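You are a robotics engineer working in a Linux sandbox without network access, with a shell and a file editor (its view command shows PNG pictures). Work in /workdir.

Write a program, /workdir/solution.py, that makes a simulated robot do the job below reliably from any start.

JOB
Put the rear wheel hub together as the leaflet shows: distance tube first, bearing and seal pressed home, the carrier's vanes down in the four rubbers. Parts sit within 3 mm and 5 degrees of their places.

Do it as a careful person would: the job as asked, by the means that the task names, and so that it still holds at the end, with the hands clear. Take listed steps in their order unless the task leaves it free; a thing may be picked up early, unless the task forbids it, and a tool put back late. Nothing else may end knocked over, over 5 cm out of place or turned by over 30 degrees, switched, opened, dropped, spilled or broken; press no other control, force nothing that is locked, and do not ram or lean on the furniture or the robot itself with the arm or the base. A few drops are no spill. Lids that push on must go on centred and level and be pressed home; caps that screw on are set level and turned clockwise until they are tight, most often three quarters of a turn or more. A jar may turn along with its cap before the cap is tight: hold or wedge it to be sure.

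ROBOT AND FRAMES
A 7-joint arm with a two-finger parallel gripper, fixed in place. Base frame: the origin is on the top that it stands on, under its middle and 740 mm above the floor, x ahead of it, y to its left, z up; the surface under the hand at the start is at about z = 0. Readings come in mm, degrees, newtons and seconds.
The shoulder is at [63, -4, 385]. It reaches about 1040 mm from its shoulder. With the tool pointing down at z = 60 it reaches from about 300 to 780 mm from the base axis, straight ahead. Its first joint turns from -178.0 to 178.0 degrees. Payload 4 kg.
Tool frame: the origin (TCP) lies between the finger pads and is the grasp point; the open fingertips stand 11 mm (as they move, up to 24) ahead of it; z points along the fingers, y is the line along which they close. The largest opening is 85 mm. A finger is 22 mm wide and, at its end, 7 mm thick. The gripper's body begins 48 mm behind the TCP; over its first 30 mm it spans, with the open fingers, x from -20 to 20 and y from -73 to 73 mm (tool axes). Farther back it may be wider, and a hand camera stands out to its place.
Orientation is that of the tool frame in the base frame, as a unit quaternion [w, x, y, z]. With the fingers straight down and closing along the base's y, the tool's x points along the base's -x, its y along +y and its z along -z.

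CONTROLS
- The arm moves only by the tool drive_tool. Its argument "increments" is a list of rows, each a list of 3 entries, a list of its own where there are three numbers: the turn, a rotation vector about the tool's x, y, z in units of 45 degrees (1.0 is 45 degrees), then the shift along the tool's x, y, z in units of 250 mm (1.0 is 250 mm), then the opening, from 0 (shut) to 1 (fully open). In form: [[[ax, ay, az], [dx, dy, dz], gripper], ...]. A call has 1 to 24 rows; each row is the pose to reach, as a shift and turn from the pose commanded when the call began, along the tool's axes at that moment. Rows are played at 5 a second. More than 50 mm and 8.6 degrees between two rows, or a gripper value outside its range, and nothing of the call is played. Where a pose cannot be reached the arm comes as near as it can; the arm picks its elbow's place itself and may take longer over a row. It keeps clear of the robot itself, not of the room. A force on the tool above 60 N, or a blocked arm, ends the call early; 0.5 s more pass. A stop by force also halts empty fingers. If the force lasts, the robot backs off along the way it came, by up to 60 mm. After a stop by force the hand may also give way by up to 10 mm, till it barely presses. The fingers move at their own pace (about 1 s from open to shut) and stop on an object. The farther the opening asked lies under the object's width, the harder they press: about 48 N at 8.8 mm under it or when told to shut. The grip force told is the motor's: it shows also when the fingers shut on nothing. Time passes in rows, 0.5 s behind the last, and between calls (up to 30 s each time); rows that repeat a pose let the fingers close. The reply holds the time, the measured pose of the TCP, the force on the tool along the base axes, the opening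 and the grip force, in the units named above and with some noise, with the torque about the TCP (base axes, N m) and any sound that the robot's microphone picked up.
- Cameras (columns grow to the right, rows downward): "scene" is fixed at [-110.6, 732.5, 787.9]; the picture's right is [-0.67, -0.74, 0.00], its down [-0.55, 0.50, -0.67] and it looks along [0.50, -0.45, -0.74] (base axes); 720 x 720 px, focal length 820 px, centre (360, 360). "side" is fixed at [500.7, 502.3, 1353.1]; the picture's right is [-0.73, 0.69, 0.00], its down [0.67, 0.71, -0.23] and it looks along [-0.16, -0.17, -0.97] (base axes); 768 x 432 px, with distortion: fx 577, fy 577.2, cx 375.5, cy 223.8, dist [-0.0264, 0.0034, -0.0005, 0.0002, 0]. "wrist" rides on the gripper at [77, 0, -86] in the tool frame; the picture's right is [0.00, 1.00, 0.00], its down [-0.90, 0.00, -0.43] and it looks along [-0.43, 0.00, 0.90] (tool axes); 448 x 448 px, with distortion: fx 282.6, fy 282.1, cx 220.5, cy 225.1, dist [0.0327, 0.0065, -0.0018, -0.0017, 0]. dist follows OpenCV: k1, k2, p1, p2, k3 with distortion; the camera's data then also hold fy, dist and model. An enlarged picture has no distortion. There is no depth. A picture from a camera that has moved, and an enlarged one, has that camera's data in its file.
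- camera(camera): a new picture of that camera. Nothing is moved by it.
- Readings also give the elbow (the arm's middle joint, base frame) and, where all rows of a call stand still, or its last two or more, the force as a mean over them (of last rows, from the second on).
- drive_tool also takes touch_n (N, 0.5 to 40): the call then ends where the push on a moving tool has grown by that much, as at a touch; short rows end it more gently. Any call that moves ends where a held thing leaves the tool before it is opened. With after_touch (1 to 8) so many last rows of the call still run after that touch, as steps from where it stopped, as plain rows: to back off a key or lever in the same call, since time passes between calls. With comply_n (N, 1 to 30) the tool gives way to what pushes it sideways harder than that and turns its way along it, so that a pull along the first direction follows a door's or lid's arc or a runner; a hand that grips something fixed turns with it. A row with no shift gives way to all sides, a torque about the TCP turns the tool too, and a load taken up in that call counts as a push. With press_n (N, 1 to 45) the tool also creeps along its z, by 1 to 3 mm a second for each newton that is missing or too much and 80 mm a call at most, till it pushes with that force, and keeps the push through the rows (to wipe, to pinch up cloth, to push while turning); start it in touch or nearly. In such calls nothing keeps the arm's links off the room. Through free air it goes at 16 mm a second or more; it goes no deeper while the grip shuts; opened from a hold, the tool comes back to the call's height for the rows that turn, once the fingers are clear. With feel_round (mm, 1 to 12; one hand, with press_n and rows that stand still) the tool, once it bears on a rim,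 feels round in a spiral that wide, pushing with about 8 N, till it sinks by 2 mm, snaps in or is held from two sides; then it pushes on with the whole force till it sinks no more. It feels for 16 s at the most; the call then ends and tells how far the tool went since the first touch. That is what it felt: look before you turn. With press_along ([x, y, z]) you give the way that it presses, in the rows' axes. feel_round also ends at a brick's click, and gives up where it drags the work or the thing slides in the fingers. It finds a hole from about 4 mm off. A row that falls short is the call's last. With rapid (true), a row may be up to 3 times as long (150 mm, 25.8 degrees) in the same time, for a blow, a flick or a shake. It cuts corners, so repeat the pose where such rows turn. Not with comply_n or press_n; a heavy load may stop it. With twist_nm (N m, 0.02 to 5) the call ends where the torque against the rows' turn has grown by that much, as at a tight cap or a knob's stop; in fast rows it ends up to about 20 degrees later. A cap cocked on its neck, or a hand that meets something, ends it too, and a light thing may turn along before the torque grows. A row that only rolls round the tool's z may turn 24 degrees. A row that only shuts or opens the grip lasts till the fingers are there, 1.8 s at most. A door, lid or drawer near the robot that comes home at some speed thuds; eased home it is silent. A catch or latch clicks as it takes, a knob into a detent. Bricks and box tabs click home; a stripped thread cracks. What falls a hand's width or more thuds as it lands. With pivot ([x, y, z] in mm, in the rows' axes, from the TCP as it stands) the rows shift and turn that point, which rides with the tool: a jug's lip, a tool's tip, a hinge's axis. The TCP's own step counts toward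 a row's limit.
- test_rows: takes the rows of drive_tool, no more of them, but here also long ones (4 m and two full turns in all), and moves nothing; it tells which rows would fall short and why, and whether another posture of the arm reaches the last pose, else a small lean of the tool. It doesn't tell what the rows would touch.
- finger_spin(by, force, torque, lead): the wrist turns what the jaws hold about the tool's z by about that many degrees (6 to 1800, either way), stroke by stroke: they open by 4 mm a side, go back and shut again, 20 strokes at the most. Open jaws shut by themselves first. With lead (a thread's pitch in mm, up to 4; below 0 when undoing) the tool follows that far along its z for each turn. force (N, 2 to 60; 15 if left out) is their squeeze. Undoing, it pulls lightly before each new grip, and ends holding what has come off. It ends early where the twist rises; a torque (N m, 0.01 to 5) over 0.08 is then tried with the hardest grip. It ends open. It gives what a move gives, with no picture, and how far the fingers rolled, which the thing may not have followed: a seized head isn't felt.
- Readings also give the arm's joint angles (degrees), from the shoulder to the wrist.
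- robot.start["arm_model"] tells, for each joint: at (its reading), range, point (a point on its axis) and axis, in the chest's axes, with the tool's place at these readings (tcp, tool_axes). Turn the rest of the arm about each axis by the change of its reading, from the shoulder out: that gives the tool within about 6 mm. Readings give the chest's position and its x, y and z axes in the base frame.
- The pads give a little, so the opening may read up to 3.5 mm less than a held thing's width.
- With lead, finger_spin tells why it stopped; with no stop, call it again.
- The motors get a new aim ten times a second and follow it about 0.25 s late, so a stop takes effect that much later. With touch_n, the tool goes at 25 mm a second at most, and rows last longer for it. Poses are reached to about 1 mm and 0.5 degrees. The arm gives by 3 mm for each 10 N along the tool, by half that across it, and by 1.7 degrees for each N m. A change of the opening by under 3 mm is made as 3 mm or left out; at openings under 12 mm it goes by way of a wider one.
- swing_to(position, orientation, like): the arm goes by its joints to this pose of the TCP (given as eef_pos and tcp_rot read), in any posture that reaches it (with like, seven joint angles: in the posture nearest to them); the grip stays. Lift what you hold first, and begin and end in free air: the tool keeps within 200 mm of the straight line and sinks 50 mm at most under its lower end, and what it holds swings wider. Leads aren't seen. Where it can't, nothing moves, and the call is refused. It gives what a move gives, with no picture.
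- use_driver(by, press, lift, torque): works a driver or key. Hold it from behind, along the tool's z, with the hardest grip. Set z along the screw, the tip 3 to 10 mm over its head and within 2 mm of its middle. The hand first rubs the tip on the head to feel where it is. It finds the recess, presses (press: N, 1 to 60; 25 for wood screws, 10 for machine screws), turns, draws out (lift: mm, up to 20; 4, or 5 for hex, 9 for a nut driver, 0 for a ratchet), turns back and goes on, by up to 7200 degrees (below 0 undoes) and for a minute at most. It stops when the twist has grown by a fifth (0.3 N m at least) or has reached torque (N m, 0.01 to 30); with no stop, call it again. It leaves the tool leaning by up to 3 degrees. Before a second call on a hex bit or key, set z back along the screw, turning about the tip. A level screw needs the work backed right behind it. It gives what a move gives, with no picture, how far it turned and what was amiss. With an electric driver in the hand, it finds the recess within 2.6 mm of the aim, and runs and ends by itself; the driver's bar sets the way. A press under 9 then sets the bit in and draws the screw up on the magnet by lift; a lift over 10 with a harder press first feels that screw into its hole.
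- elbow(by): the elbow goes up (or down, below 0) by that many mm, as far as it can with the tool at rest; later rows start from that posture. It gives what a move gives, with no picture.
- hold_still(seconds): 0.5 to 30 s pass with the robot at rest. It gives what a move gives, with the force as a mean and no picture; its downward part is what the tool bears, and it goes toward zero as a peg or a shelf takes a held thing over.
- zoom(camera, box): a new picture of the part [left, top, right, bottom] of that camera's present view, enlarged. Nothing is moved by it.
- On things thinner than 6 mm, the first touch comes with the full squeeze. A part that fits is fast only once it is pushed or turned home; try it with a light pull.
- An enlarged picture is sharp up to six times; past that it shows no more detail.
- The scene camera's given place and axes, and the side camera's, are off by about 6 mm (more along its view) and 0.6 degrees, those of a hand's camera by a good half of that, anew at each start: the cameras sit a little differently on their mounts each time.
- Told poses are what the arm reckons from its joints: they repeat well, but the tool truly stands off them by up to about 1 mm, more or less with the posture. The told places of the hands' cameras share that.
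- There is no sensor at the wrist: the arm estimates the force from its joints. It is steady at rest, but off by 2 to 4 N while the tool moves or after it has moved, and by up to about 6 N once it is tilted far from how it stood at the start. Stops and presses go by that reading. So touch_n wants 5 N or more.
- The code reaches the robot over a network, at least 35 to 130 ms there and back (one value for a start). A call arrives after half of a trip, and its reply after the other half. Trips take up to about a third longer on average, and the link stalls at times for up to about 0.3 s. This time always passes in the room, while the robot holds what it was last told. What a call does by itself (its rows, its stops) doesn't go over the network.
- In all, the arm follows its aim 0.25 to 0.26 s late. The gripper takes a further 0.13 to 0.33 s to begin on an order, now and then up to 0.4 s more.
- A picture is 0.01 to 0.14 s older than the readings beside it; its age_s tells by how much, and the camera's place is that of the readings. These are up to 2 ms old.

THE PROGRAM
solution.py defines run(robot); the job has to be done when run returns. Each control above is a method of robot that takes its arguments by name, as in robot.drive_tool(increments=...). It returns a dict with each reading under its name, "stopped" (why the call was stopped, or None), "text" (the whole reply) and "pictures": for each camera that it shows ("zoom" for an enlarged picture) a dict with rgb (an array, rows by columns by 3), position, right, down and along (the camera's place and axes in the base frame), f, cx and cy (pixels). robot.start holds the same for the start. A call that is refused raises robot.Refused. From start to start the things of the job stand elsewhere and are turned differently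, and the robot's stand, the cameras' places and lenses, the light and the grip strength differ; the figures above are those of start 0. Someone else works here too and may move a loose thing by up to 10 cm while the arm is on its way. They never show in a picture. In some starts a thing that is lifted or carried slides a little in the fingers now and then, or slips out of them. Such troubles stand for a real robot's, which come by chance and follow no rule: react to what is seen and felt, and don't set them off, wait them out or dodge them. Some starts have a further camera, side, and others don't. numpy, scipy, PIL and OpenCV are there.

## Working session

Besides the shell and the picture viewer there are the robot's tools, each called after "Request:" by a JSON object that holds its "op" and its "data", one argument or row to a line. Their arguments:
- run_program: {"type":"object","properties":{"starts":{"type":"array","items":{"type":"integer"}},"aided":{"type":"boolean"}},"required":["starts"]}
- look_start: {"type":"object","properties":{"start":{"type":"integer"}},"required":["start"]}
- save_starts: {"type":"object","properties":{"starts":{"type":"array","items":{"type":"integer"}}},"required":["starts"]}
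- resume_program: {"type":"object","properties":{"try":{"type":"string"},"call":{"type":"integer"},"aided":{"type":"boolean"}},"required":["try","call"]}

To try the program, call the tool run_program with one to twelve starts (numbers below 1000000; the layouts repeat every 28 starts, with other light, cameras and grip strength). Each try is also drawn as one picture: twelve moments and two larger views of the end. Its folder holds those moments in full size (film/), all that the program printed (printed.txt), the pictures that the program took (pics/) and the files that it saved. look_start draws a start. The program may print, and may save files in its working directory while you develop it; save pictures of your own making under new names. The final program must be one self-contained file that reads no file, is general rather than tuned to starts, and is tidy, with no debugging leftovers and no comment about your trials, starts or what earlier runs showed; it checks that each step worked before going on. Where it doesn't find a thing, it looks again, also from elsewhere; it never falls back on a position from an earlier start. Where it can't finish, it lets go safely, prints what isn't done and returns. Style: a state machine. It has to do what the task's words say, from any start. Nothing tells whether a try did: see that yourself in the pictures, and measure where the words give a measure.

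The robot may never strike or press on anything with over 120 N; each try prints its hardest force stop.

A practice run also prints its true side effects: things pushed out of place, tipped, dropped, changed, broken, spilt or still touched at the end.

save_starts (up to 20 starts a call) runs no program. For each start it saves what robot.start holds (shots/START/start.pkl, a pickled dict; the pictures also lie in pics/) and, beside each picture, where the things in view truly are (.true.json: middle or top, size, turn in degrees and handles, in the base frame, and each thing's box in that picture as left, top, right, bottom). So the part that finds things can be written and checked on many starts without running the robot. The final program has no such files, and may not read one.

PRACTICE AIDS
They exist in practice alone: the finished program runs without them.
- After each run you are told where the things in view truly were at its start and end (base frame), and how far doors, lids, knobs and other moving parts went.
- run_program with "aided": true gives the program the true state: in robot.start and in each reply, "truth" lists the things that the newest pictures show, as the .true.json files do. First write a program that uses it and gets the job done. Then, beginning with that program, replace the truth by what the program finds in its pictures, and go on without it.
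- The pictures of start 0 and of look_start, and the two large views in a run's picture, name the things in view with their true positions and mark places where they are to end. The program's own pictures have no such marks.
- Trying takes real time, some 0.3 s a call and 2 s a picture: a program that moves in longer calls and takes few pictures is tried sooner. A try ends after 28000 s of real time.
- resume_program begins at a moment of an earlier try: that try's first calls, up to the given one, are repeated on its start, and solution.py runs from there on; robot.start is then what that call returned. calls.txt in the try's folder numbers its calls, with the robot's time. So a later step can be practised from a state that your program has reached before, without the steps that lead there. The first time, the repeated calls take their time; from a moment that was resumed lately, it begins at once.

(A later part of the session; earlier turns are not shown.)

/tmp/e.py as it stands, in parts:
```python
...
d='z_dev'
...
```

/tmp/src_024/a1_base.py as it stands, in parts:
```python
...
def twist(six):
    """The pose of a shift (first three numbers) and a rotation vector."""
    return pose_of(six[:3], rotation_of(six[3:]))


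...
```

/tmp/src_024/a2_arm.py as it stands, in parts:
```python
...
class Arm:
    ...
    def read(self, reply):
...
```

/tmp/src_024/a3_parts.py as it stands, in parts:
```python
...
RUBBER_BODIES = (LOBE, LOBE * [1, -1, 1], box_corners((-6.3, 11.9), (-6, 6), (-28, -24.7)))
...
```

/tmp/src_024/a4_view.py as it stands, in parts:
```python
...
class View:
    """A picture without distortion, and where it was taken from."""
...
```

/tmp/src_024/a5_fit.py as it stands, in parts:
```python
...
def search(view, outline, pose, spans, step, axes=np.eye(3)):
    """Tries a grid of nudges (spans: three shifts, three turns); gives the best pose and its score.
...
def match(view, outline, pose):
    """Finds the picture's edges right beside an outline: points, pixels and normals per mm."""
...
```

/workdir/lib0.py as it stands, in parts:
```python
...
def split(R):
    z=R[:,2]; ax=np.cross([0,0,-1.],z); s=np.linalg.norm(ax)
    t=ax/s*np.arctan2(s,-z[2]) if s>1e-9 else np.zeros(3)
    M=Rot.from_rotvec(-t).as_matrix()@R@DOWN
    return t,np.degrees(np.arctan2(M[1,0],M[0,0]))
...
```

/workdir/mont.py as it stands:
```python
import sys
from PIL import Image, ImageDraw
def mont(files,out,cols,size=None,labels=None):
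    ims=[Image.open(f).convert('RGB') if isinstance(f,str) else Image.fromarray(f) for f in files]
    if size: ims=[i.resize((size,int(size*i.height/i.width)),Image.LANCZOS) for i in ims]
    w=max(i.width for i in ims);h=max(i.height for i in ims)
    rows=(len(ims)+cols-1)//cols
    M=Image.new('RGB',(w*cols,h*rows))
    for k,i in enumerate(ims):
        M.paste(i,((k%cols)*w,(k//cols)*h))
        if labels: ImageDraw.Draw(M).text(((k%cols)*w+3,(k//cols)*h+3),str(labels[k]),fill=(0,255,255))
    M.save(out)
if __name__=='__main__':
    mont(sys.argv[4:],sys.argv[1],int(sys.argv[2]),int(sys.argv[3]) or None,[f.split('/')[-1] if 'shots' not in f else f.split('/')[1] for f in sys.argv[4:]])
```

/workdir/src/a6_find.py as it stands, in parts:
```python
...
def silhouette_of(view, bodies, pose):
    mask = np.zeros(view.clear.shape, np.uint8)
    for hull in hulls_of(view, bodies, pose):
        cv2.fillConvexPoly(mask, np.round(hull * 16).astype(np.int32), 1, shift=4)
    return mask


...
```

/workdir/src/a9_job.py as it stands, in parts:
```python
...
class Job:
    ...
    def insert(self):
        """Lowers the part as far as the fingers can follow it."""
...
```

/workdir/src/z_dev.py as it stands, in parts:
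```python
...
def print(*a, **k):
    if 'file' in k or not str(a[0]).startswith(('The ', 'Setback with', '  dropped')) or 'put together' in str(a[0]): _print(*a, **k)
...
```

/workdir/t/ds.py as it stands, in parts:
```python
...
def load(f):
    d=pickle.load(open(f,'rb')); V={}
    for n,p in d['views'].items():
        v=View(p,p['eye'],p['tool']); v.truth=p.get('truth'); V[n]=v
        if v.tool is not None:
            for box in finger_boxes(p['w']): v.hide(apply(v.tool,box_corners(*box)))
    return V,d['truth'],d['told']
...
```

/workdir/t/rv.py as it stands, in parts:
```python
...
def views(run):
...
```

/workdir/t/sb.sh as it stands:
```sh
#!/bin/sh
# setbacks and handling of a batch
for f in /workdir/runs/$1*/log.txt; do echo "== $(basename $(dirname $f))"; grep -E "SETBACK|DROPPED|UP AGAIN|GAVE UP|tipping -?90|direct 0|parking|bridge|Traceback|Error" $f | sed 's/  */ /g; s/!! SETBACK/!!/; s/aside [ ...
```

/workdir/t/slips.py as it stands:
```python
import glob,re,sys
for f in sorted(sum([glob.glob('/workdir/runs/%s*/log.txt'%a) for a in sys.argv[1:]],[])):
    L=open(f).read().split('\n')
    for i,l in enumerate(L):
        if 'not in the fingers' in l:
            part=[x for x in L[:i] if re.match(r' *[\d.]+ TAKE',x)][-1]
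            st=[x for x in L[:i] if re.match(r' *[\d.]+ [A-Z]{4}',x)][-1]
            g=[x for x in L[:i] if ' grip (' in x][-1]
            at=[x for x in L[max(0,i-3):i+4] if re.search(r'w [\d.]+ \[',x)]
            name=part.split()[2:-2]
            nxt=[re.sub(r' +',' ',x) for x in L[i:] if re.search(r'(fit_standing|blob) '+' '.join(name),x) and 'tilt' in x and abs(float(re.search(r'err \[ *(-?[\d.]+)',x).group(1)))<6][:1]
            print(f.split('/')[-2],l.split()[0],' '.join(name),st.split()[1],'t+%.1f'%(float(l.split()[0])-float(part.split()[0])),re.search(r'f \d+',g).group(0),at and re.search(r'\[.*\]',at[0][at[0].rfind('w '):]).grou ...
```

```bash
cd /workdir && t/sb.sh 025 22 | grep -v "bridge \[0. 0. 1.\].*tilt 0" | cut -c1-120; grep -h "SHORT" runs/025*/log.txt | cut -c1-250 | head -8
```

```text
== 025_start30
 293.7 !! it is no longer where it was
 502.3 grasp yaw 15 pitch -16 tipping 0 w 21 direct 0 t0.0 gaps 99 60 solid 182
 506.9 parking [667.1 216.3 4.5] up [ 0. -0. 1.] of 154 strain 0.0 t0.3 gaps 99 99 solid 55
 528.4 !! it is not in the fingers
 554.0 grasp yaw 500 pitch 37 tipping -90 w 21 direct 0 t0.0 gaps 99 69 solid 81
 557.7 parking [667.1 166.5 17.5] up [-0.2 1. -0. ] of 159 strain 1.5 t0.9 gaps 99 20 solid 108
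 612.6 grasp yaw -80 pitch 37 tipping -90 w 21 direct 0 t0.0 gaps 99 99 solid 101
 617.4 parking [691.8 116.4 10.3] up [-0. -0. 1.] of 164 strain 0.0 t0.2 gaps 99 99 solid 19
 683.6 grasp yaw 460 pitch 37 tipping -90 w 21 direct 0 t0.0 gaps 99 90 solid 103
 687.8 parking [666.9 166.5 17.5] up [-0.2 1. -0. ] of 162 strain 1.5 t0.4 gaps 99 81 solid 108
 745.0 grasp yaw -80 pitch 37 tipping -90 w 21 direct 0 t0.0 gaps 99 99 solid 107
 749.4 parking [691.8 116.2 10.3] up [-0. -0. 1.] of 163 strain 0.0 t0.2 gaps 97 99 solid 19
 773.0 !! it is not in the fingers
== 025_start33
 463.9 grasp yaw 330 pitch -28 tipping 0 w 21 direct 0 t0.0 gaps 99 12 solid 160
 469.2 parking [ 542.5 -127.7 4.5] up [0. 0. 1.] of 145 strain 0.0 t0.2 gaps 40 23 solid 26
== 025_start38
 225.8 grasp yaw 294 pitch 16 tipping 0 w 73 direct 0 t0.0 gaps 54 38 solid 45
 237.9 parking [ 326.7 -419.3 14. ] up [ 0. -0. 1.] of 47 strain 0.0 t0.0 gaps 54 21 solid 44
 292.3 !! it is no longer where it was
 384.9 grasp yaw 533 pitch -28 tipping 0 w 25 direct 0 t0.0 gaps 29 -18 solid 33
 391.0 parking [ 326.6 -419.5 14. ] up [-0. 0. 1.] of 50 strain 0.0 t0.0 gaps 66 77 solid 31
 534.6 !! it is not in the fingers
 557.5 bridge [-1. -0. -0.] [(1208, 2.48), (1107, 4.34)] 3.81 tilt 90
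 567.8 grasp yaw 271 pitch 10 tipping 0 w 28 direct 0 t0.0 gaps 99 99 solid 46
 578.8 parking [ 226.5 -269.3 15.4] up [-0.9 -0.5 -0. ] of 64 strain 0.0 t0.1 gaps 99 99 solid 56
 600.6 !! it is not in the fingers
 616.8 bridge [-0. 0. -1.] [(1271, 3.91), (1354, 3.71)] 3.71 tilt 180
 626.7 grasp yaw 231 pitch 37 tipping -90 w 73 direct 0 t0.0 gaps 99 99 solid 38
 633.0 parking [ 226.8 -194.1 15.4] up [ 0.9 0.3 -0. ] of 65 strain 7.2 t0.2 gaps 99 99 solid 19
 687.5 bridge [-0.9 -0.3 0. ] [(1218, 2.48), (1147, 4.22)] 3.85 tilt 90
 699.1 grasp yaw 290 pitch 10 tipping 0 w 28 direct 0 t0.0 gaps 99 97 solid 60
 705.9 parking [ 226.9 -269.3 15.4] up [-0.9 -0.5 0. ] of 63 strain 0.0 t0.1 gaps 99 99 solid 56
 748.6 bridge [-0.9 -0.5 -0. ] [(1147, 4.29), (1223, 2.4)] 3.78 tilt 90
 756.0 grasp yaw 210 pitch 37 tipping -90 w 73 direct 0 t0.0 gaps 99 82 solid 82
 765.6 parking [ 352.9 -419.4 14. ] up [ 0. -0. 1.] of 64 strain 2.4 t0.1 gaps 50 99 solid 18
 839.9 bridge [ 0. 0. -1.] [(1054, 3.09), (1178, 3.87)] 3.87 tilt 180
 845.3 grasp yaw 320 pitch 37 tipping -90 w 73 direct 0 t0.0 gaps 27 69 solid 31
 849.3 parking [ 326.8 -419.6 15.4] up [ 0.8 -0.6 -0. ] of 66 strain 3.8 t0.1 gaps 99 99 solid 34
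== 025_start39
 244.2 !! it is not in the fingers
 324.4 grasp yaw 405 pitch 28 tipping 0 w 25 direct 0 t0.0 gaps 18 16 solid 28
 330.1 parking [393.8 -44.8 14. ] up [-0. 0. 1.] of 90 strain 0.0 t0.1 gaps 64 32 solid 92
 389.9 !! it is no longer where it was
 609.8 grasp yaw 30 pitch -16 tipping 0 w 21 direct 0 t0.0 gaps 99 76 solid 192
 614.3 parking [494.8 5.5 4.5] up [0. 0. 1.] of 161 strain 0.0 t0.3 gaps 48 64 solid 44
 634.0 !! it is not in the fingers
 658.3 grasp yaw 30 pitch -16 tipping 0 w 21 direct 0 t0.0 gaps 99 76 solid 186
 662.7 parking [494.7 5.7 4.5] up [0. 0. 1.] of 161 strain 0.0 t0.3 gaps 48 64 solid 44
== 025_start4
 224.5 grasp yaw 251 pitch 10 tipping 0 w 73 direct 0 t0.0 gaps 41 92 solid 79
 234.5 parking [ 251.2 -368.7 14. ] up [-0. 0. 1.] of 64 strain 0.0 t0.2 gaps 56 56 solid 57
== 025_start40
 604.4 !! it is no longer where it was
== 025_start41
 286.9 grasp yaw 325 pitch 16 tipping 0 w 25 direct 0 t0.0 gaps 93 31 solid 49
 298.4 parking [ 332. -386.6 14. ] up [ 0. -0. 1.] of 55 strain 0.0 t0.1 gaps 60 25 solid 68
== 025_start56
 243.0 !! it is not in the fingers
 257.7 bridge [ 0. -0. -1.] [(1023, 2.83), (1147, 4.37)] 3.66 0 tilt 0
 274.0 grasp yaw 346 pitch 10 tipping 0 w 25 direct 0 t0.0 gaps 23 3 solid 22
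 285.0 parking [449.4 130.8 14. ] up [ 0. -0. -1.] of 46 strain 0.1 t0.1 gaps 66 17 solid 75
 457.8 bridge [-0. 0. -1.] [(1050, 3.8), (1158, 3.64)] 3.66 tilt 180
 461.5 grasp yaw 392 pitch 37 tipping -90 w 73 direct 0 t0.0 gaps 99 73 solid 53
 466.7 parking [548.7 330.7 15.4] up [ 0.5 -0.9 -0. ] of 89 strain 1.5 t0.1 gaps 89 30 solid 122
 526.6 bridge [ 0.5 -0.9 0. ] [(1116, 3.04), (1188, 4.78)] 3.61 tilt 90
 533.3 grasp yaw 300 pitch 37 tipping -90 w 73 direct 0 t0.0 gaps 45 99 solid 127
 539.5 parking [549.4 355.9 14. ] up [-0. -0. 1.] of 82 strain 0.0 t0.1 gaps 99 99 solid 29
 694.5 !! it is not in the fingers
 893.4 !! it stands 11.0 mm proud
== 025_start57
 120.0 !! it is not in the fingers
 156.9 !! it is not in the fingers
 290.3 grasp yaw 240 pitch 22 tipping 0 w 25 direct 0 t0.0 gaps 50 54 solid 38
 300.4 parking [ 571.6 -168.3 14. ] up [0. 0. 1.] of 56 strain 0.0 t0.0 gaps 33 15 solid 66
 544.1 !! it is not in the fingers
== 025_start58
 232.8 !! it is no longer where it was
 491.8 grasp yaw 15 pitch -16 tipping 0 w 21 direct 0 t0.1 gaps 99 63 solid 183
 496.1 parking [667.7 216.5 4.5] up [ 0. -0. 1.] of 149 strain 0.0 t0.2 gaps 99 99 solid 55
== 025_start59
 456.5 grasp yaw 90 pitch 16 tipping 0 w 21 direct 0 t0.0 gaps 69 34 solid 6
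 463.9 parking [456.8 374.6 4.5] up [-0. -0. 1.] of 105 strain 0.0 t0.2 gaps 57 15 solid 53
== 025_start60
 172.2 !! it is no longer where it was
 188.3 grasp yaw 251 pitch 10 tipping 0 w 73 direct 0 t0.0 gaps 28 33 solid 81
 198.1 parking [ 251.7 -345.3 14. ] up [0. 0. 1.] of 35 strain 0.0 t0.0 gaps 77 81 solid 44
 302.3 grasp yaw 289 pitch 10 tipping 0 w 73 direct 0 t0.0 gaps 99 45 solid 52
 312.1 parking [ 251.3 -345.4 14. ] up [0. 0. 1.] of 57 strain 0.0 t0.1 gaps 78 77 solid 44
 820.1    ~ SHORT r as the arm can: row 14 (row 14: joint 6, 7 at its end (1 is at the shoulder); short by 2.0 mm and 3.0 degrees) joints allow a turn about the tool's z of: [0.0, -360.0] chest position: [-0.1, 0.1, 384.8] chest axes: [[1.0, 0.0, 0.0
 852.5    ~ SHORT as far as the arm can: row 7 (row 7: joint 6 at its end (1 is at the shoulder); short by 11.0 mm and 3.0 degrees) joints allow a turn about the tool's z of: [190.0, -160.0] chest position: [-0.1, 0.1, 384.8] chest axes: [[1.0, -0.00
 853.4    ~ SHORT as far as the arm can: row 1 (row 1: joint 6 at its end (1 is at the shoulder); short by 12.0 mm and 3.0 degrees) joints allow a turn about the tool's z of: [190.0, -160.0] chest position: [-0.1, 0.1, 384.8] chest axes: [[1.0, 0.0, 
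 854.2    ~ SHORT as far as the arm can: row 1 (row 1: joint 6 at its end (1 is at the shoulder); short by 12.0 mm and 3.0 degrees) joints allow a turn about the tool's z of: [190.0, -160.0] chest position: [-0.1, 0.1, 384.8] chest axes: [[1.0, 0.0, 
 855.1    ~ SHORT as far as the arm can: row 1 (row 1: joint 6 at its end (1 is at the shoulder); short by 12.0 mm and 3.0 degrees) joints allow a turn about the tool's z of: [190.0, -160.0] chest position: [-0.1, 0.1, 384.8] chest axes: [[1.0, 0.0, 
```

```bash
cd /workdir && python3 t/slips.py 025; sed 's/  */ /g' runs/025_start56/log.txt | cut -c1-150 | awk '$1>845 && $1<915' | grep -v "note\|settle"; sed 's/  */ /g' runs/025_start30/log.txt | cut -c1-150 | awk '$1>528 && $1<800' | grep -E "seal \[|grip \(|lower|!!|~"
```

```text
025_start30 528.4 dust seal PARK t+7.0 f 8 [699.6, 226.6, 205.2] -> ('[691.2 220. 4.5]', 'tilt 180')
025_start30 773.0 dust seal PARK t+7.3 f 7 [676.5, 155.0, 299.4] -> ('[700.2 178. 4.5]', 'tilt 0')
025_start38 534.6 rubber ALIGN t+7.5 f 37 [331.1, -271.0, 205.4] -> ('[ 263.4 -208.4 15.4]', 'tilt 90')
025_start38 600.6 rubber PARK t+6.8 f 36 [238.0, -243.8, 205.4] -> ('[ 255.1 -165.6 28. ]', 'tilt 180')
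025_start38 1188.7 dust seal CARRY t+4.9 f 37 [416.4, -400.8, 171.6] -> ('[ 406.5 -393.7 4.5]', 'tilt 180')
025_start38 1250.4 dust seal PARK t+15.4 f 6 [509.0, -409.2, 300.4] -> ('[ 578.5 -308.7 4.5]', 'tilt 0')
025_start39 244.2 rubber CARRY t+5.0 f 36 [369.2, 8.0, 193.3] -> ('[ 331.5 -143.9 28. ]', 'tilt 0')
025_start39 634.0 dust seal CARRY t+4.9 f 6 [776.8, 313.1, 154.7] -> ('[775.6 316.4 4.5]', 'tilt 0')
025_start56 243.0 rubber CARRY t+5.3 f 42 [551.1, 347.2, 208.1] -> ('[294.8 81.9 28. ]', 'tilt 0')
025_start56 694.5 sprocket carrier TAKE t+3.6 f 41 [112.3, 305.5, 79.0] -> ('[110.5 303.9 54. ]', 'tilt 0')
025_start57 120.0 bearing CARRY t+4.7 f 46 [571.5, -243.1, 167.6] -> ('[ 574.3 -241.1 12. ]', 'tilt 0')
025_start57 156.9 bearing CARRY t+4.7 f 47 [573.4, -240.3, 148.5] -> ('[ 577.3 -241.2 12. ]', 'tilt 0')
025_start57 544.1 sprocket carrier CARRY t+6.2 f 48 [783.0, -185.3, 206.1] -> ('[ 833.9 -202.4 54. ]', 'tilt 0')
 846.1 travel [321. 186.5 303.4] y114.1 l14.9 q [ 22 10 1 119 -19 54 105]
 846.1 fit_standing hub with its carrier [299. 231.6 120. ] y-6.3 l0.0 moved [-0.7 -0.1 0. ] s0.81 err [ 0. -0.4 -33. ] yaw -6.0 tilt 0 f103
 846.1 fit_standing dust seal [299.1 231.6 124.3] y-6.3 l0.0 moved [0. 0.1 0. ] s0.83 err [ 0.1 -0.4 -0.2] yaw -147.0 tilt 0 f104
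 846.1 TICK_OFF dust seal call 560
 846.1 FIND_PART collar call 560
 851.3 travel [670.5 166.1 302.5] y15.3 l0.3 q [ 24 51 24 48 -18 84 9]
 851.3 fit_standing collar [577.3 141.1 25. ] y0.0 l0.0 moved [-0.5 0.3 0. ] s0.87 err [ 0.3 -0.9 -0.5] yaw -50.0 tilt 0 f105
 851.3 PLAN_GRASP collar call 564
 853.8 travel [530.7 128.3 302.8] y15.3 l14.9 q [ 33 21 24 104 -14 42 13]
 853.8 grasp yaw 15 pitch 0 tipping 0 w 25 aside 0 direct 1 t0.0 gaps 79 64 solid 155
 853.8 APPROACH collar call 566
 857.8 travel [576.9 140.7 96.4] y14.9 l0.3 q [ 22 52 12 88 -14 42 11]
 857.8 fit_standing collar [577.3 141. 25. ] y0.0 l0.0 moved [ 0. -0.1 0. ] s0.75 err [ 0.3 -1. -0.5] yaw -50.0 tilt 0 f106
 862.0 lower left -0.7 push 2.3 at [577.1 141.1 54.2] off [-0.2 0.1] 
 862.0 fit_standing collar [577.3 141.2 25. ] y0.0 l0.0 moved [-0. 0.2 0. ] s0.86 err [ 0.3 -0.8 -0.5] yaw -50.0 tilt 0 f107
 864.9 lower left -0.4 push 3.1 at [577.6 141. 38.7] off [ 0.3 -0.2] 
 864.9 TAKE collar call 574
 866.7 grip (0.0,) w 24.8 f 42 
 868.1 CARRY collar call 576
 870.5 fit_held collar [577.2 141.1 194.5] y-0.0 l0.1 moved [ 0. -0.6 0. ] s0.81 err [ 0.2 -0.9 0. ] yaw -51.0 tilt 0 f108
 870.5 ALIGN collar call 578
 874.6 travel [299.5 232. 186.7] y38.4 l0.7 q [ 50 25 8 125 -6 32 1]
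 875.6 fit_held collar [298.8 231.3 160.5] y23.4 l0.5 moved [ 0. 0.1 -0. ] s0.78 err [0.7 0.2 0. ] yaw -27.0 tilt 1 f109
 875.6 fit_standing hub with its carrier [299.7 232. 120. ] y-6.3 l0.0 moved [0.7 0.4 0. ] s0.66 err [ 0.7 0. -33. ] yaw -6.0 tilt 0 f110
 877.0 INSERT collar call 583
 878.9 lower left 12.5 push 1.2 at [299.9 232.1 160.8] off [-0. -0.3] stopped in row 6: the force on
 878.9 LET_GO collar call 584
 880.5 grip (32.8,) w 33.5 f 0 
 881.7 PRESS_HOME collar call 586
 886.8 lower left 16.7 push 1.3 at [300.3 232.2 171.1] off [0.6 0.2] stopped in row 7: the force on
 889.4 press (15,) z 170.8 push 15.7 
 892.0 press (30,) z 169.9 push 29.3 
 893.4 !! SETBACK it stands 11.0 mm proud
 893.4 RECOVER collar call 593
 894.6 grip (0.0,) w 0.0 f 34 
 896.0 grip (6.0,) w 5.9 f 0 
 898.0 INSPECT_HUB collar call 596
 901.2 travel [318.4 187.5 300.9] y113.9 l15.2 q [ 22 10 1 120 -19 53 105]
 901.2 fit_standing hub with its carrier [299.1 231.9 120. ] y-6.3 l0.0 moved [-0.6 -0.1 0. ] s0.78 err [ 0.1 -0.1 -33. ] yaw -6.0 tilt 0 f111
 901.2 fit_standing collar [300. 232.9 135.3] y-6.3 l0.0 moved [0.8 0.9 0. ] s0.42 err [ 3. 1.9 -8.2] yaw -31.0 tilt 17 f112
 901.2 FIND_PART collar call 598
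 904.4 travel [317.2 251.6 300.6] y44.0 l9.7 q [ 47 8 4 120 -2 42 2]
 913.4 travel [386.1 515.4 299.3] y57.6 l9.4 q [59 39 3 71 -2 61 2]
 528.4 ~ drive_tool heard thud
 528.4 !! SETBACK it is not in the fingers
 529.6 grip (21.0,) w 21.2 f 0 
 531.0 grip (27.2,) w 27.3 f 0 
 547.7 blob dust seal [691.2 220. 4.5] up [ 0. -0. -1.] s0.91 err [ 0.2 0. -0.5] yaw -133.0 tilt 180 f070
 547.7 fit_standing dust seal [693.6 221.6 9. ] y0.0 l0.0 moved [0.5 0.5 0. ] s0.41 err [ 2.6 1.6 -0.5] yaw -133.0 tilt 180 f071
 550.2 blob dust seal [690.7 219.9 4.5] up [ 0. -0. -1.] s0.96 err [-0.3 -0.1 -0.5] yaw -133.0 tilt 180 f072
 550.2 fit_standing dust seal [690.7 219.9 9. ] y0.0 l0.0 moved [-2.9 -1.7 0. ] s0.37 err [-0.3 -0.1 -0.5] yaw -133.0 tilt 180 f073
 569.6 lower left -0.4 push 0.1 at [685.1 224.8 39.7] off [ 0.3 -0. ] 
 572.2 lower left -0.7 push 0.2 at [684.8 224.5 27.1] off [-0. -0.3] 
 574.2 grip (21,) w 21.2 f 7 
 593.0 lower left 5.9 push 3.1 at [672.8 144.1 23.2] off [-12. -80.7] stopped in row 20: the force o
 594.8 grip (46,) w 46.4 f 0 
 605.4 blob dust seal [668.5 167.2 17.5] up [ 0.2 -1. 0. ] s0.82 err [-0.5 0.2 -0.5] yaw -171.0 tilt 90 f075
 609.0 blob dust seal [668.1 166.8 17.5] up [ 0.2 -1. 0. ] s0.88 err [-0.9 -0.2 -0.5] yaw -171.0 tilt 90 f076
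 632.9 lower left -0.0 push 1.1 at [670.8 152.3 66.1] off [ 0.3 -0.7] 
 639.6 lower left 0.8 push 1.4 at [670.5 152.9 32.9] off [-0. -0.1] 
 641.6 grip (21,) w 20.9 f 7 
 662.8 lower left 6.8 push 5.2 at [676.6 111.2 23.4] off [ 6.1 -41.8] stopped in row 20: the force o
 664.5 grip (46,) w 46.4 f 0 
 676.0 blob dust seal [690.9 116.2 4.5] up [ 0. -0. -1.] s0.91 err [-1.1 0.2 -0.5] yaw -78.0 tilt 180 f078
 676.0 fit_standing dust seal [691.3 118.3 9. ] y0.0 l0.0 moved [0.1 0.1 0. ] s0.40 err [-0.7 2.3 -0.5] yaw -78.0 tilt 180 f079
 679.9 blob dust seal [690.8 116.1 4.5] up [ 0. -0. -1.] s0.96 err [-1.2 0.1 -0.5] yaw -78.0 tilt 180 f080
 679.9 fit_standing dust seal [690.8 116.1 9. ] y0.0 l0.0 moved [-0.5 -2.2 0. ] s0.38 err [-1.2 0.1 -0.5] yaw -78.0 tilt 180 f081
 700.1 lower left -0.6 push 2.4 at [689.7 123.7 39.5] off [0.2 0.1] 
 702.7 lower left -0.1 push 0.1 at [690.1 124.1 27.7] off [0.6 0.5] 
 704.5 grip (21,) w 20.9 f 8 
 721.6 lower left 6.4 push 3.4 at [674. 142.4 23.2] off [-15.5 18.8] stopped in row 20: the force o
 723.4 grip (46,) w 46.4 f 0 
 734.0 blob dust seal [674.7 167.3 17.5] up [ 0.2 -1. 0. ] s0.82 err [-0.3 -0.7 -0.5] yaw -170.0 tilt 90 f083
 738.6 blob dust seal [674.7 167.2 17.5] up [ 0.2 -1. 0. ] s0.87 err [-0.3 -0.8 -0.5] yaw -170.0 tilt 90 f084
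 762.1 lower left -0.8 push 2.1 at [677.7 153.7 65.3] off [0.5 0.4] 
 765.7 lower left -0.2 push 1.3 at [677.6 154.2 31.9] off [0.4 0.9] 
 767.7 grip (21,) w 20.9 f 7 
 773.0 ~ drive_tool heard thud
 773.0 !! SETBACK it is not in the fingers
 774.2 grip (21.0,) w 22.0 f 0 
 775.8 grip (28.0,) w 28.1 f 0 
 792.8 blob dust seal [700.2 178. 4.5] up [ 0. -0. -1.] s0.93 err [-0.8 0. -0.5] yaw 81.0 tilt 0 f086
 792.8 fit_standing dust seal [702.4 179. 9. ] y0.0 l0.0 moved [0.1 0.5 0. ] s0.67 err [ 1.4 1. -0.5] yaw 81.0 tilt 0 f087
 799.2 fit_standing dust seal [700.1 178.4 9. ] y0.0 l0.0 moved [-2.3 -0.6 0. ] s0.77 err [-0.9 0.4 -0.5] yaw 81.0 tilt 0 f088
```

```bash
cd /workdir && sed 's/  */ /g' runs/025_start38/log.txt | cut -c1-150 | awk '$1>845 && $1<1300' | grep -E "bridge|parking|grasp|!!|TICK|filled|press \(|SHORT" | cut -c1-130| head -50; grep -l SHORT runs/025*/log.txt
```

```text
 845.3 grasp yaw 320 pitch 37 tipping -90 w 73 aside 0 direct 0 t0.0 gaps 27 69 solid 31
 849.3 parking [ 326.8 -419.6 15.4] up [ 0.8 -0.6 -0. ] of 66 strain 3.8 t0.1 gaps 99 99 solid 34
 852.5 ~ SHORT as far as the arm can: row 7 (row 7: joint 6 at its end (1 is at the shoulder); short by 11.0 mm and 3.0 degrees) j
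 853.4 ~ SHORT as far as the arm can: row 1 (row 1: joint 6 at its end (1 is at the shoulder); short by 12.0 mm and 3.0 degrees) j
 854.2 ~ SHORT as far as the arm can: row 1 (row 1: joint 6 at its end (1 is at the shoulder); short by 12.0 mm and 3.0 degrees) j
 855.1 ~ SHORT as far as the arm can: row 1 (row 1: joint 6 at its end (1 is at the shoulder); short by 12.0 mm and 3.0 degrees) j
 855.1 !! SETBACK the arm fell short of a pose
 860.0 filled_pockets {1, 2, 3} [(-0.08, 0.01), (-1.65, -1.65), (-1.49, -1.63), (-1.49, -1.48)]
 865.7 bridge [ 0. 0. -1.] [(1055, 3.18), (1158, 3.91)] 3.91 tilt 180
 870.0 grasp yaw 320 pitch -53 tipping 90 w 73 aside 0 direct 0 t0.0 gaps 59 54 solid 17
 874.0 parking [ 226.5 -244.4 15.4] up [ 0.8 0.6 -0. ] of 67 strain 0.0 t0.1 gaps 99 99 solid 65
 929.5 filled_pockets {1, 2, 3} [(-0.09, 0.01), (-1.65, -1.64), (-1.49, -1.61), (-1.49, -1.47)]
 937.1 bridge [ 0.8 0.6 -0. ] [(1148, 3.33), (1222, 4.49)] 3.71 tilt 90
 950.0 grasp yaw 40 pitch 37 tipping -90 w 73 aside 0 direct 0 t0.0 gaps 77 30 solid 29
 955.5 parking [ 326.8 -419.2 14. ] up [ 0. -0. 1.] of 64 strain 3.9 t0.1 gaps 78 99 solid 34
1002.7 filled_pockets {1, 2, 3} [(-0.08, 0.02), (-1.65, -1.64), (-1.5, -1.63), (-1.49, -1.47)]
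1009.8 bridge [0. 0. 1.] [(1085, 3.37), (1161, 5.02)] 3.93 0 tilt 0
1012.2 grasp yaw 50 pitch 0 tipping 0 w 25 aside -2 direct 1 t0.0 gaps 77 99 solid 29
1073.3 press (28,) z 108.9 push 27.2 
1080.2 filled_pockets {0, 1, 2, 3} [(-1.57, -1.51), (-1.64, -1.63), (-1.48, -1.6), (-1.48, -1.46)]
1080.2 TICK_OFF rubber call 687
1088.3 grasp yaw 353 pitch 0 tipping 0 w 48 aside 0 direct 1 t0.0 gaps 99 88 solid 119
1120.7 !! SETBACK it does not go into its seat
1154.9 press (25,) z 143.3 push 25.3 
1160.7 TICK_OFF sprocket carrier call 746
1166.3 grasp yaw 285 pitch 0 tipping 0 w 10 aside 12 direct 1 t0.1 gaps 99 70 solid 14
1188.7 !! SETBACK it is not in the fingers
1216.7 grasp yaw 255 pitch 37 tipping -90 w 21 aside 0 direct 0 t0.0 gaps 99 79 solid 40
1220.4 parking [ 526.7 -393.5 17.5] up [ 0.8 0.6 -0. ] of 152 strain 1.6 t0.4 gaps 66 99 solid 39
1250.4 !! SETBACK it is not in the fingers
1280.2 grasp yaw 330 pitch 0 tipping 0 w 10 aside -12 direct 1 t0.1 gaps 41 66 solid 22
runs/025_start38/log.txt
```

```bash
cd /workdir && python3 - <<'E'
import glob,re,collections
S=collections.defaultdict(list)
for f in sorted(glob.glob('runs/02[045]*/log.txt')):
    L=open(f).read().split('\n')
    for i,l in enumerate(L):
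        m=re.match(r' *[\d.]+ INSERT (.*) call',l)
        if m:
            lows=[]
            for x in L[i+1:i+4]:
                k=re.search(r'lower left (-?[\d.]+) push (-?[\d.]+)',x)
                if k: lows.append(k.group(1)+('s' if 'stopped' in x else ''))
                elif re.match(r' *[\d.]+ [A-Z!]',x): break
            S[m.group(1)].append(('/'.join(lows),f.split('/')[1]))
for k,v in S.items():
    print(k,len(v),[(a,b[1:3]+b[9:]) for a,b in v if float(a.split('/')[-1].rstrip('s') or 0)>1.8 or '/' in a])
E
sed 's/  */ /g' runs/025_start38/log.txt | cut -c1-150 | awk '$1>1105 && $1<1150' | grep -E "fit_|lower|turn"; grep -h -A3 "INSERT collar" runs/025*/log.txt | grep lower | sed 's/  */ /g' | cut -c1-100
```

```text
distance tube 34 []
bearing 33 [('2.5/1.6', '2539'), ('1.9/0.8', '2540'), ('1.6/0.1', '2560')]
rubber 134 [('5.7/0.0', '201'), ('5.3/0.2', '201'), ('6.0/0.4', '201'), ('3.1/0.5', '201'), ('5.4/0.1', '2011'), ('5.4/-0.1', '2011'), ('5.5/-0.2', '2011'), ('6.7/-0.0', '2012'), ('3.9/0.1', '2012'), ('4.2/0.4', '2012'), ('2.5/0.0', '2012'), ('6.0/0.8', '2013'), ('4.0/1.8', '2013'), ('4.9/0.0', '2013'), ('5.3/0.2', '2013'), ('3.9/0.2', '202'), ('6.6/0.8', '202'), ('5.4/1.4', '202'), ('3.9/0.3', '202'), ('4.5/0.4', '2028'), ('6.4/0.1', '2028'), ('5.2/0.3', '2028'), ('2.7/0.4', '2028'), ('3.7/0.9', '205'), ('5.3/0.4', '205'), ('4.2/-0.1', '205'), ('3.4/0.5', '205'), ('4.5/0.0', '206'), ('3.6/0.2', '206'), ('2.4/0.1', '206'), ('11.9/0.0', '206'), ('3.0/0.1', '207'), ('5.8/0.1', '207'), ('3.7/0.4', '207'), ('5.1/0.1', '207'), ('5.7/0.2', '208'), ('4.9/2.0', '208'), ('5.4/0.4', '208'), ('3.0/0.4', '208'), ('3.7/0.2', '209'), ('3.9/0.2', '209'), ('4.9/2.1', '209'), ('8.4/-0.1', '209'), ('4.4/-0.1', '2411'), ('5.8/0.0', '2411'), ('5.1/0.5', '2411'), ('5.7/-0.2',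 '2411'), ('6.5/0.4', '2429'), ('7.7/0.2', '2429'), ('3.9/0.3', '2429'), ('5.4/0.1', '2429'), ('6.0/0.4', '2430'), ('5.8/-0.1', '2430'), ('4.7/0.5', '2430'), ('6.3/1.1', '2430'), ('6.7/-0.2', '2431'), ('3.5/0.1', '2431'), ('2.7/0.4', '2431'), ('7.1/0.2', '2431'), ('5.0/-0.0', '2432'), ('7.1/0.5', '2432'), ('4.8/0.0', '2432'), ('6.0/1.0', '2432'), ('4.9/0.2', '2433'), ('2.3/0.1', '2433'), ('6.0/0.2', '2433'), ('5.0/0.3', '2433'), ('5.3/0.4', '2434'), ('4.6/0.4', '2434'), ('7.1/0.7', '2434'), ('2.7/0.4', '2434'), ('3.4/2.2', '2435'), ('3.4/1.8', '2435'), ('5.6/0.3', '2435'), ('5.5/-0.1', '2436'), ('7.5/0.1', '2436'), ('5.0/1.5', '2436'), ('8.5/0.6', '2436'), ('3.0/0.1', '2437'), ('3.5/-0.1', '2437'), ('6.0/1.2', '2437'), ('5.8/-0.1', '2437'), ('3.5/1.1', '247'), ('2.8/0.5', '247'), ('5.1/0.1', '247'), ('4.1/-0.0', '247'), ('5.9/0.1', '2530'), ('6.2/-0.1', '2530'), ('4.4/0.7', '2530'), ('5.5/1.3', '2530'), ('5.1/0.1', '2533'), ('3.2/0.2', '2533'), ('5.9/0.1', '2533'), ('5.5/0.2', '2533'), ('6.2/0.4', '2538'), ('4.7/0.1', '2538'), ('11.2s', '2538'), ('7.4/0.4', '2538'), ('6.7/0.6', '2539'), ('4.7/0.8', '2539'), ('5.1/0.7', '2539'), ('5.1/1.5', '2539'), ('6.8/-0.3', '254'), ('5.1/-0.0', '254'), ('4.9/-0.2', '254'), ('4.2/0.1', '254'), ('3.9/0.4', '2540'), ('3.4/0.7', '2540'), ('5.6/0.6', '2540'), ('3.8/0.6', '2540'), ('4.4/0.1', '2541'), ('4.1/0.4', '2541'), ('2.3/0.7', '2541'), ('8.5/-0.0', '2541'), ('4.9/0.2', '2556'), ('4.7/0.1', '2556'), ('3.9/0.2', '2556'), ('5.2/0.0', '2556'), ('4.6/0.2', '2557'), ('6.4/0.2', '2557'), ('6.0/0.2', '2557'), ('4.4/0.2', '2557'), ('7.1/0.2', '2558'), ('3.6/0.6', '2558'), ('5.4/0.3', '2558'), ('6.1/0.1', '2558'), ('6.7/0.3', '2559'), ('2.8/0.2', '2559'), ('2.1/0.2', '2559'), ('3.6/-0.2', '2559'), ('5.5/0.1', '2560'), ('4.1/0.1', '2560'), ('5.8/0.1',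 '2560'), ('7.2/0.0', '2560')]
sprocket carrier 34 [('20.5s', '2430'), ('19.6s', '2430'), ('14.4s', '2430'), ('2.0/1.9', '2436'), ('21.9s', '2538'), ('3.1/2.7', '2538'), ('19.5s', '2539')]
dust seal 31 [('11.6s', '2430'), ('11.6s', '2430'), ('1.9/-0.2', '2560')]
collar 29 [('12.7s', '202'), ('12.8s', '205'), ('11.7s', '206'), ('12.3s', '2429'), ('12.1s', '2434'), ('13.3s', '2539'), ('11.6s', '254'), ('12.5s', '2556'), ('12.5s', '2557')]
1107.8 fit_held sprocket carrier [ 667.4 -176.2 196.9] y24.2 l0.1 moved [ 0.6 -0.6 0. ] s0.63 err [0.3 0.8 0.9] yaw -66.0 tilt 1 f115
1113.2 fit_standing hub [ 426.6 -269.3 78. ] y-4.9 l0.0 moved [-0. -0.2 0. ] s0.56 err [-0.4 0.7 0. ] yaw 175.0 tilt 0 f116
1113.2 turn -5.1 s0.90
1115.4 fit_held sprocket carrier [ 427.5 -270.1 146.2] y-4.3 l0.9 moved [ 0.7 -0.6 -2.5] s0.45 err [ 1.9 -1.3 2.2] yaw -91.0 tilt 0 f117
1120.7 lower left 21.9 push -6.7 at [ 424.9 -269.5 151.4] off [-0.7 -0.9] stopped in row 5: the force on
1123.4 fit_held sprocket carrier [ 425.9 -269.6 194.4] y-3.1 l0.1 moved [-0.3 0.4 0. ] s0.47 err [ 0.9 -0.6 1.4] yaw -92.0 tilt 1 f118
1127.3 fit_standing hub [ 426.9 -269.1 78. ] y-5.1 l0.0 moved [0.3 0.2 0. ] s0.56 err [-0.1 0.9 0. ] yaw 175.0 tilt 0 f119
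1127.3 turn -5.1 s0.91
1130.5 fit_held sprocket carrier [ 426.9 -268.9 148. ] y-4.1 l0.1 moved [ 0.1 0.1 -0. ] s0.54 err [ 1. -1. 2.] yaw -94.0 tilt 1 f120
1137.8 lower left 3.1 push -2.2 at [ 427.3 -269.4 132.6] off [ 1.1 -0.6] 
1138.8 lower left 2.7 push 2.1 at [ 427.4 -269.3 132.2] off [ 1.2 -0.5] 
 883.8 lower left 0.7 push 3.7 at [442.4 166.7 149.2] off [0.2 0.2] 
 592.5 lower left 0.6 push -1.2 at [ 417.4 -252.7 149.2] off [0.1 0.2] 
1377.5 lower left 0.5 push 0.1 at [ 427.1 -268.4 149.1] off [-0.1 0.6] 
 793.8 lower left 13.3 push 0.8 at [420.4 181.5 162.4] off [0.1 0.6] stopped in row 5: the force on
 640.3 lower left 11.6 push 3.8 at [ 431.2 -272.5 162.2] off [0.2 0.1] stopped in row 6: the force o
 660.5 lower left 0.4 push 2.6 at [253.7 412.3 151.2] off [0.1 0.5] 
 611.9 lower left -0.4 push 0.2 at [ 460.3 -237.8 150.4] off [ 0. -0.] 
 878.9 lower left 12.5 push 1.2 at [299.9 232.1 160.8] off [-0. -0.3] stopped in row 6: the force on
 711.1 lower left 12.5 push 1.5 at [ 422.7 -293.4 160.8] off [0.1 0.2] stopped in row 6: the force o
 625.4 lower left 0.4 push 3.5 at [442.4 166.8 149. ] off [-0.5 -0.3] 
 608.5 lower left 0.2 push -0.2 at [482.5 200.2 148.5] off [-0.3 0.4] 
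 684.9 lower left -0.2 push 1.1 at [ 429.5 -273.4 150.5] off [-0.4 -0.6] 
```

```bash
cd /workdir && python3 mont.py /tmp/m.png 3 400 runs/025_start56/f104* runs/025_start56/f109* runs/025_start56/f112*
```

```text
(no output)
```

View /tmp/m.png

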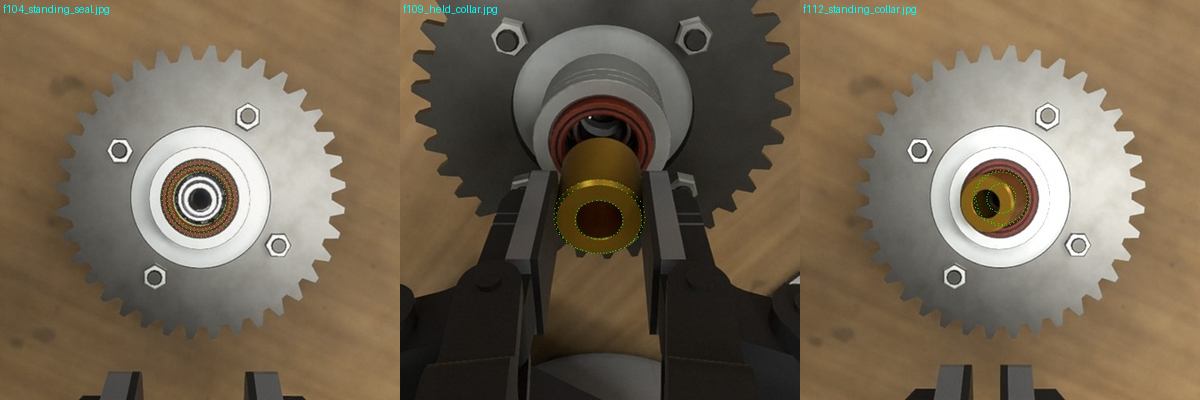

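```bash
cd /workdir && cat > t/d7.py <<'E'
import sys,re; sys.path.insert(0,'/workdir/t')
from rv import *
for f in sorted(glob.glob('/workdir/runs/02[345]*/log.txt')):
    L=open(f).read().split('\n'); V=None
    for i,l in enumerate(L):
        if ' bridge ' in l:
            t=l.split()[0]; c=[x for x in L[max(i-5,0):i] if x.split()[0]==t and 'fit_standing rubber' in x]
            x=max(c,key=lambda x:float(re.search(r' s(-?[\d.]+)',x).group(1)))
            V=V or views(f.split('/')[-2]+'/../'+f.split('/')[-2]) if False else V
            if V is None:
                d=os.path.dirname(f); D={e['n']:e for e in pickle.load(open(d+'/views.pkl','rb'))}; pics=sorted(glob.glob(d+'/pics/*zoom*.png')); V=1
            e=D[int(x.split()[-1][1:])]
            v=View(dict(rgb=np.array(Image.open(pics[e['pic']-3]).convert('RGB')),f=e['f'],cx=e['c'][0]+.5,cy=e['c'][1]+.5),e['eye'],e['tool']); pose=e['pose']
            own,other=(silhouette_of(v,RUBBER_BODIES,p) for p in (pose,pose@twist([0,0,-28,180,0,0])))
            R=[v.logs[cv2.erode(m,np.ones((5,5)))>0] for m in (own&other,own&(1-other),other&(1-own))]
            w=[np.median(r[:,0]-r[:,2]) for r in R]; dd=[np.median(np.exp(r[:,0])-np.exp(r[:,2])) for r in R]
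            print(f.split('/')[-2][1:],t,re.search(r'tilt \d+',x).group(0) if 'tilt' in x else '','warm',np.round(w,2),'R-B',np.round(dd),'R',np.round([np.median(r[:,0]) for r in R],1))
E
python3 t/d7.py
```

```text
23_start13 344.5 tilt 90 warm [0.1  0.34 0.58] R-B [ 3.  4. 39.] R [3.4 2.8 4.5]
23_start13 418.2 tilt 0 warm [0.08 0.11 0.59] R-B [ 3.  2. 38.] R [3.6 2.9 4.5]
23_start5 1664.8 tilt 180 warm [0.72 0.7  0.69] R-B [40. 40. 38.] R [4.3 4.4 4.3]
24_start30 332.3 tilt 0 warm [0.05 0.   0.56] R-B [ 1.  0. 48.] R [3.5 3.  4.7]
24_start30 388.6 tilt 180 warm [0.06 0.65 0.03] R-B [ 1. 11.  1.] R [3.4 3.1 3.4]
24_start30 444.9 tilt 180 warm [0.05 0.63 0.02] R-B [ 2. 10.  1.] R [3.7 3.  3.7]
24_start30 515.5 tilt 0 warm [0.05 0.   0.55] R-B [ 1.  0. 50.] R [3.6 3.2 4.8]
24_start31 256.8 tilt 0 warm [0.13 0.12 0.66] R-B [ 4.  3. 41.] R [3.7 3.1 4.5]
24_start31 310.9 tilt 0 warm [0.13 0.11 0.61] R-B [ 4.  3. 34.] R [3.6 3.2 4.3]
24_start31 383.3 tilt 0 warm [0.13 0.11 0.62] R-B [ 5.  3. 43.] R [3.7 3.4 4.5]
24_start35 250.7 tilt 0 warm [0.57 0.58 0.6 ] R-B [59. 60. 63.] R [4.9 4.9 4.9]
24_start35 312.7 tilt 0 warm [0.12 0.14 0.13] R-B [14. 19. 18.] R [4.9 5.  5. ]
24_start35 360.3 tilt 0 warm [0.59 0.05 0.56] R-B [63.  2. 61.] R [5.  3.6 5. ]
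24_start36 475.4 tilt 0 warm [0.23 0.21 0.73] R-B [ 7.  3. 43.] R [3.6 2.8 4.4]
25_start38 557.5 tilt 90 warm [0.3  0.27 0.75] R-B [10.  3. 40.] R [3.7 2.5 4.3]
25_start38 616.8 tilt 180 warm [0.3  0.86 0.28] R-B [10. 29. 10.] R [3.6 3.9 3.7]
25_start38 687.5 tilt 90 warm [0.28 0.29 0.75] R-B [11.  4. 36.] R [3.8 2.5 4.2]
25_start38 748.6 tilt 90 warm [0.28 0.72 0.29] R-B [10. 37.  3.] R [3.7 4.3 2.4]
25_start38 839.9 tilt 180 warm [0.28 0.92 0.26] R-B [11. 14. 11.] R [3.9 3.1 3.9]
25_start38 865.7 tilt 180 warm [0.28 0.94 0.25] R-B [11. 15. 11.] R [3.9 3.2 3.9]
25_start38 937.1 tilt 90 warm [0.29 0.44 0.81] R-B [10. 10. 50.] R [3.7 3.3 4.5]
25_start38 1009.8 tilt 0 warm [0.28 0.29 0.82] R-B [11.  7. 85.] R [3.9 3.4 5. ]
25_start39 257.6 tilt 0 warm [ 0.   -0.04  0.52] R-B [ 0. -1. 41.] R [3.7 3.3 4.6]
25_start39 319.0 tilt 0 warm [ 0.   -0.04  0.53] R-B [ 0. -1. 39.] R [3.6 3.2 4.6]
25_start39 372.2 tilt 0 warm [ 0.   -0.04  0.55] R-B [ 0. -1. 34.] R [3.6 3.2 4.4]
25_start39 406.5 tilt 0 warm [0.   0.   0.55] R-B [ 0.  0. 36.] R [3.5 3.  4.5]
25_start39 476.4 tilt 0 warm [ 0.   -0.04  0.52] R-B [ 0. -1. 33.] R [3.5 3.1 4.4]
25_start56 257.7 tilt 0 warm [0.   0.   0.56] R-B [ 0.  0. 35.] R [3.6 2.8 4.4]
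25_start56 328.6 tilt 0 warm [ 0.   -0.03  0.55] R-B [ 0. -1. 38.] R [3.6 3.3 4.5]
25_start56 390.7 tilt 0 warm [ 0.   -0.03  0.52] R-B [ 0. -1. 38.] R [3.7 3.5 4.6]
25_start56 457.8 tilt 180 warm [ 0.    0.47 -0.03] R-B [ 0. 16. -1.] R [3.6 3.8 3.6]
25_start56 526.6 tilt 90 warm [0.   0.24 0.55] R-B [ 0.  4. 50.] R [3.6 3.  4.8]
25_start56 604.1 tilt 0 warm [ 0.   -0.03  0.51] R-B [ 0. -1. 38.] R [3.7 3.4 4.6]
```

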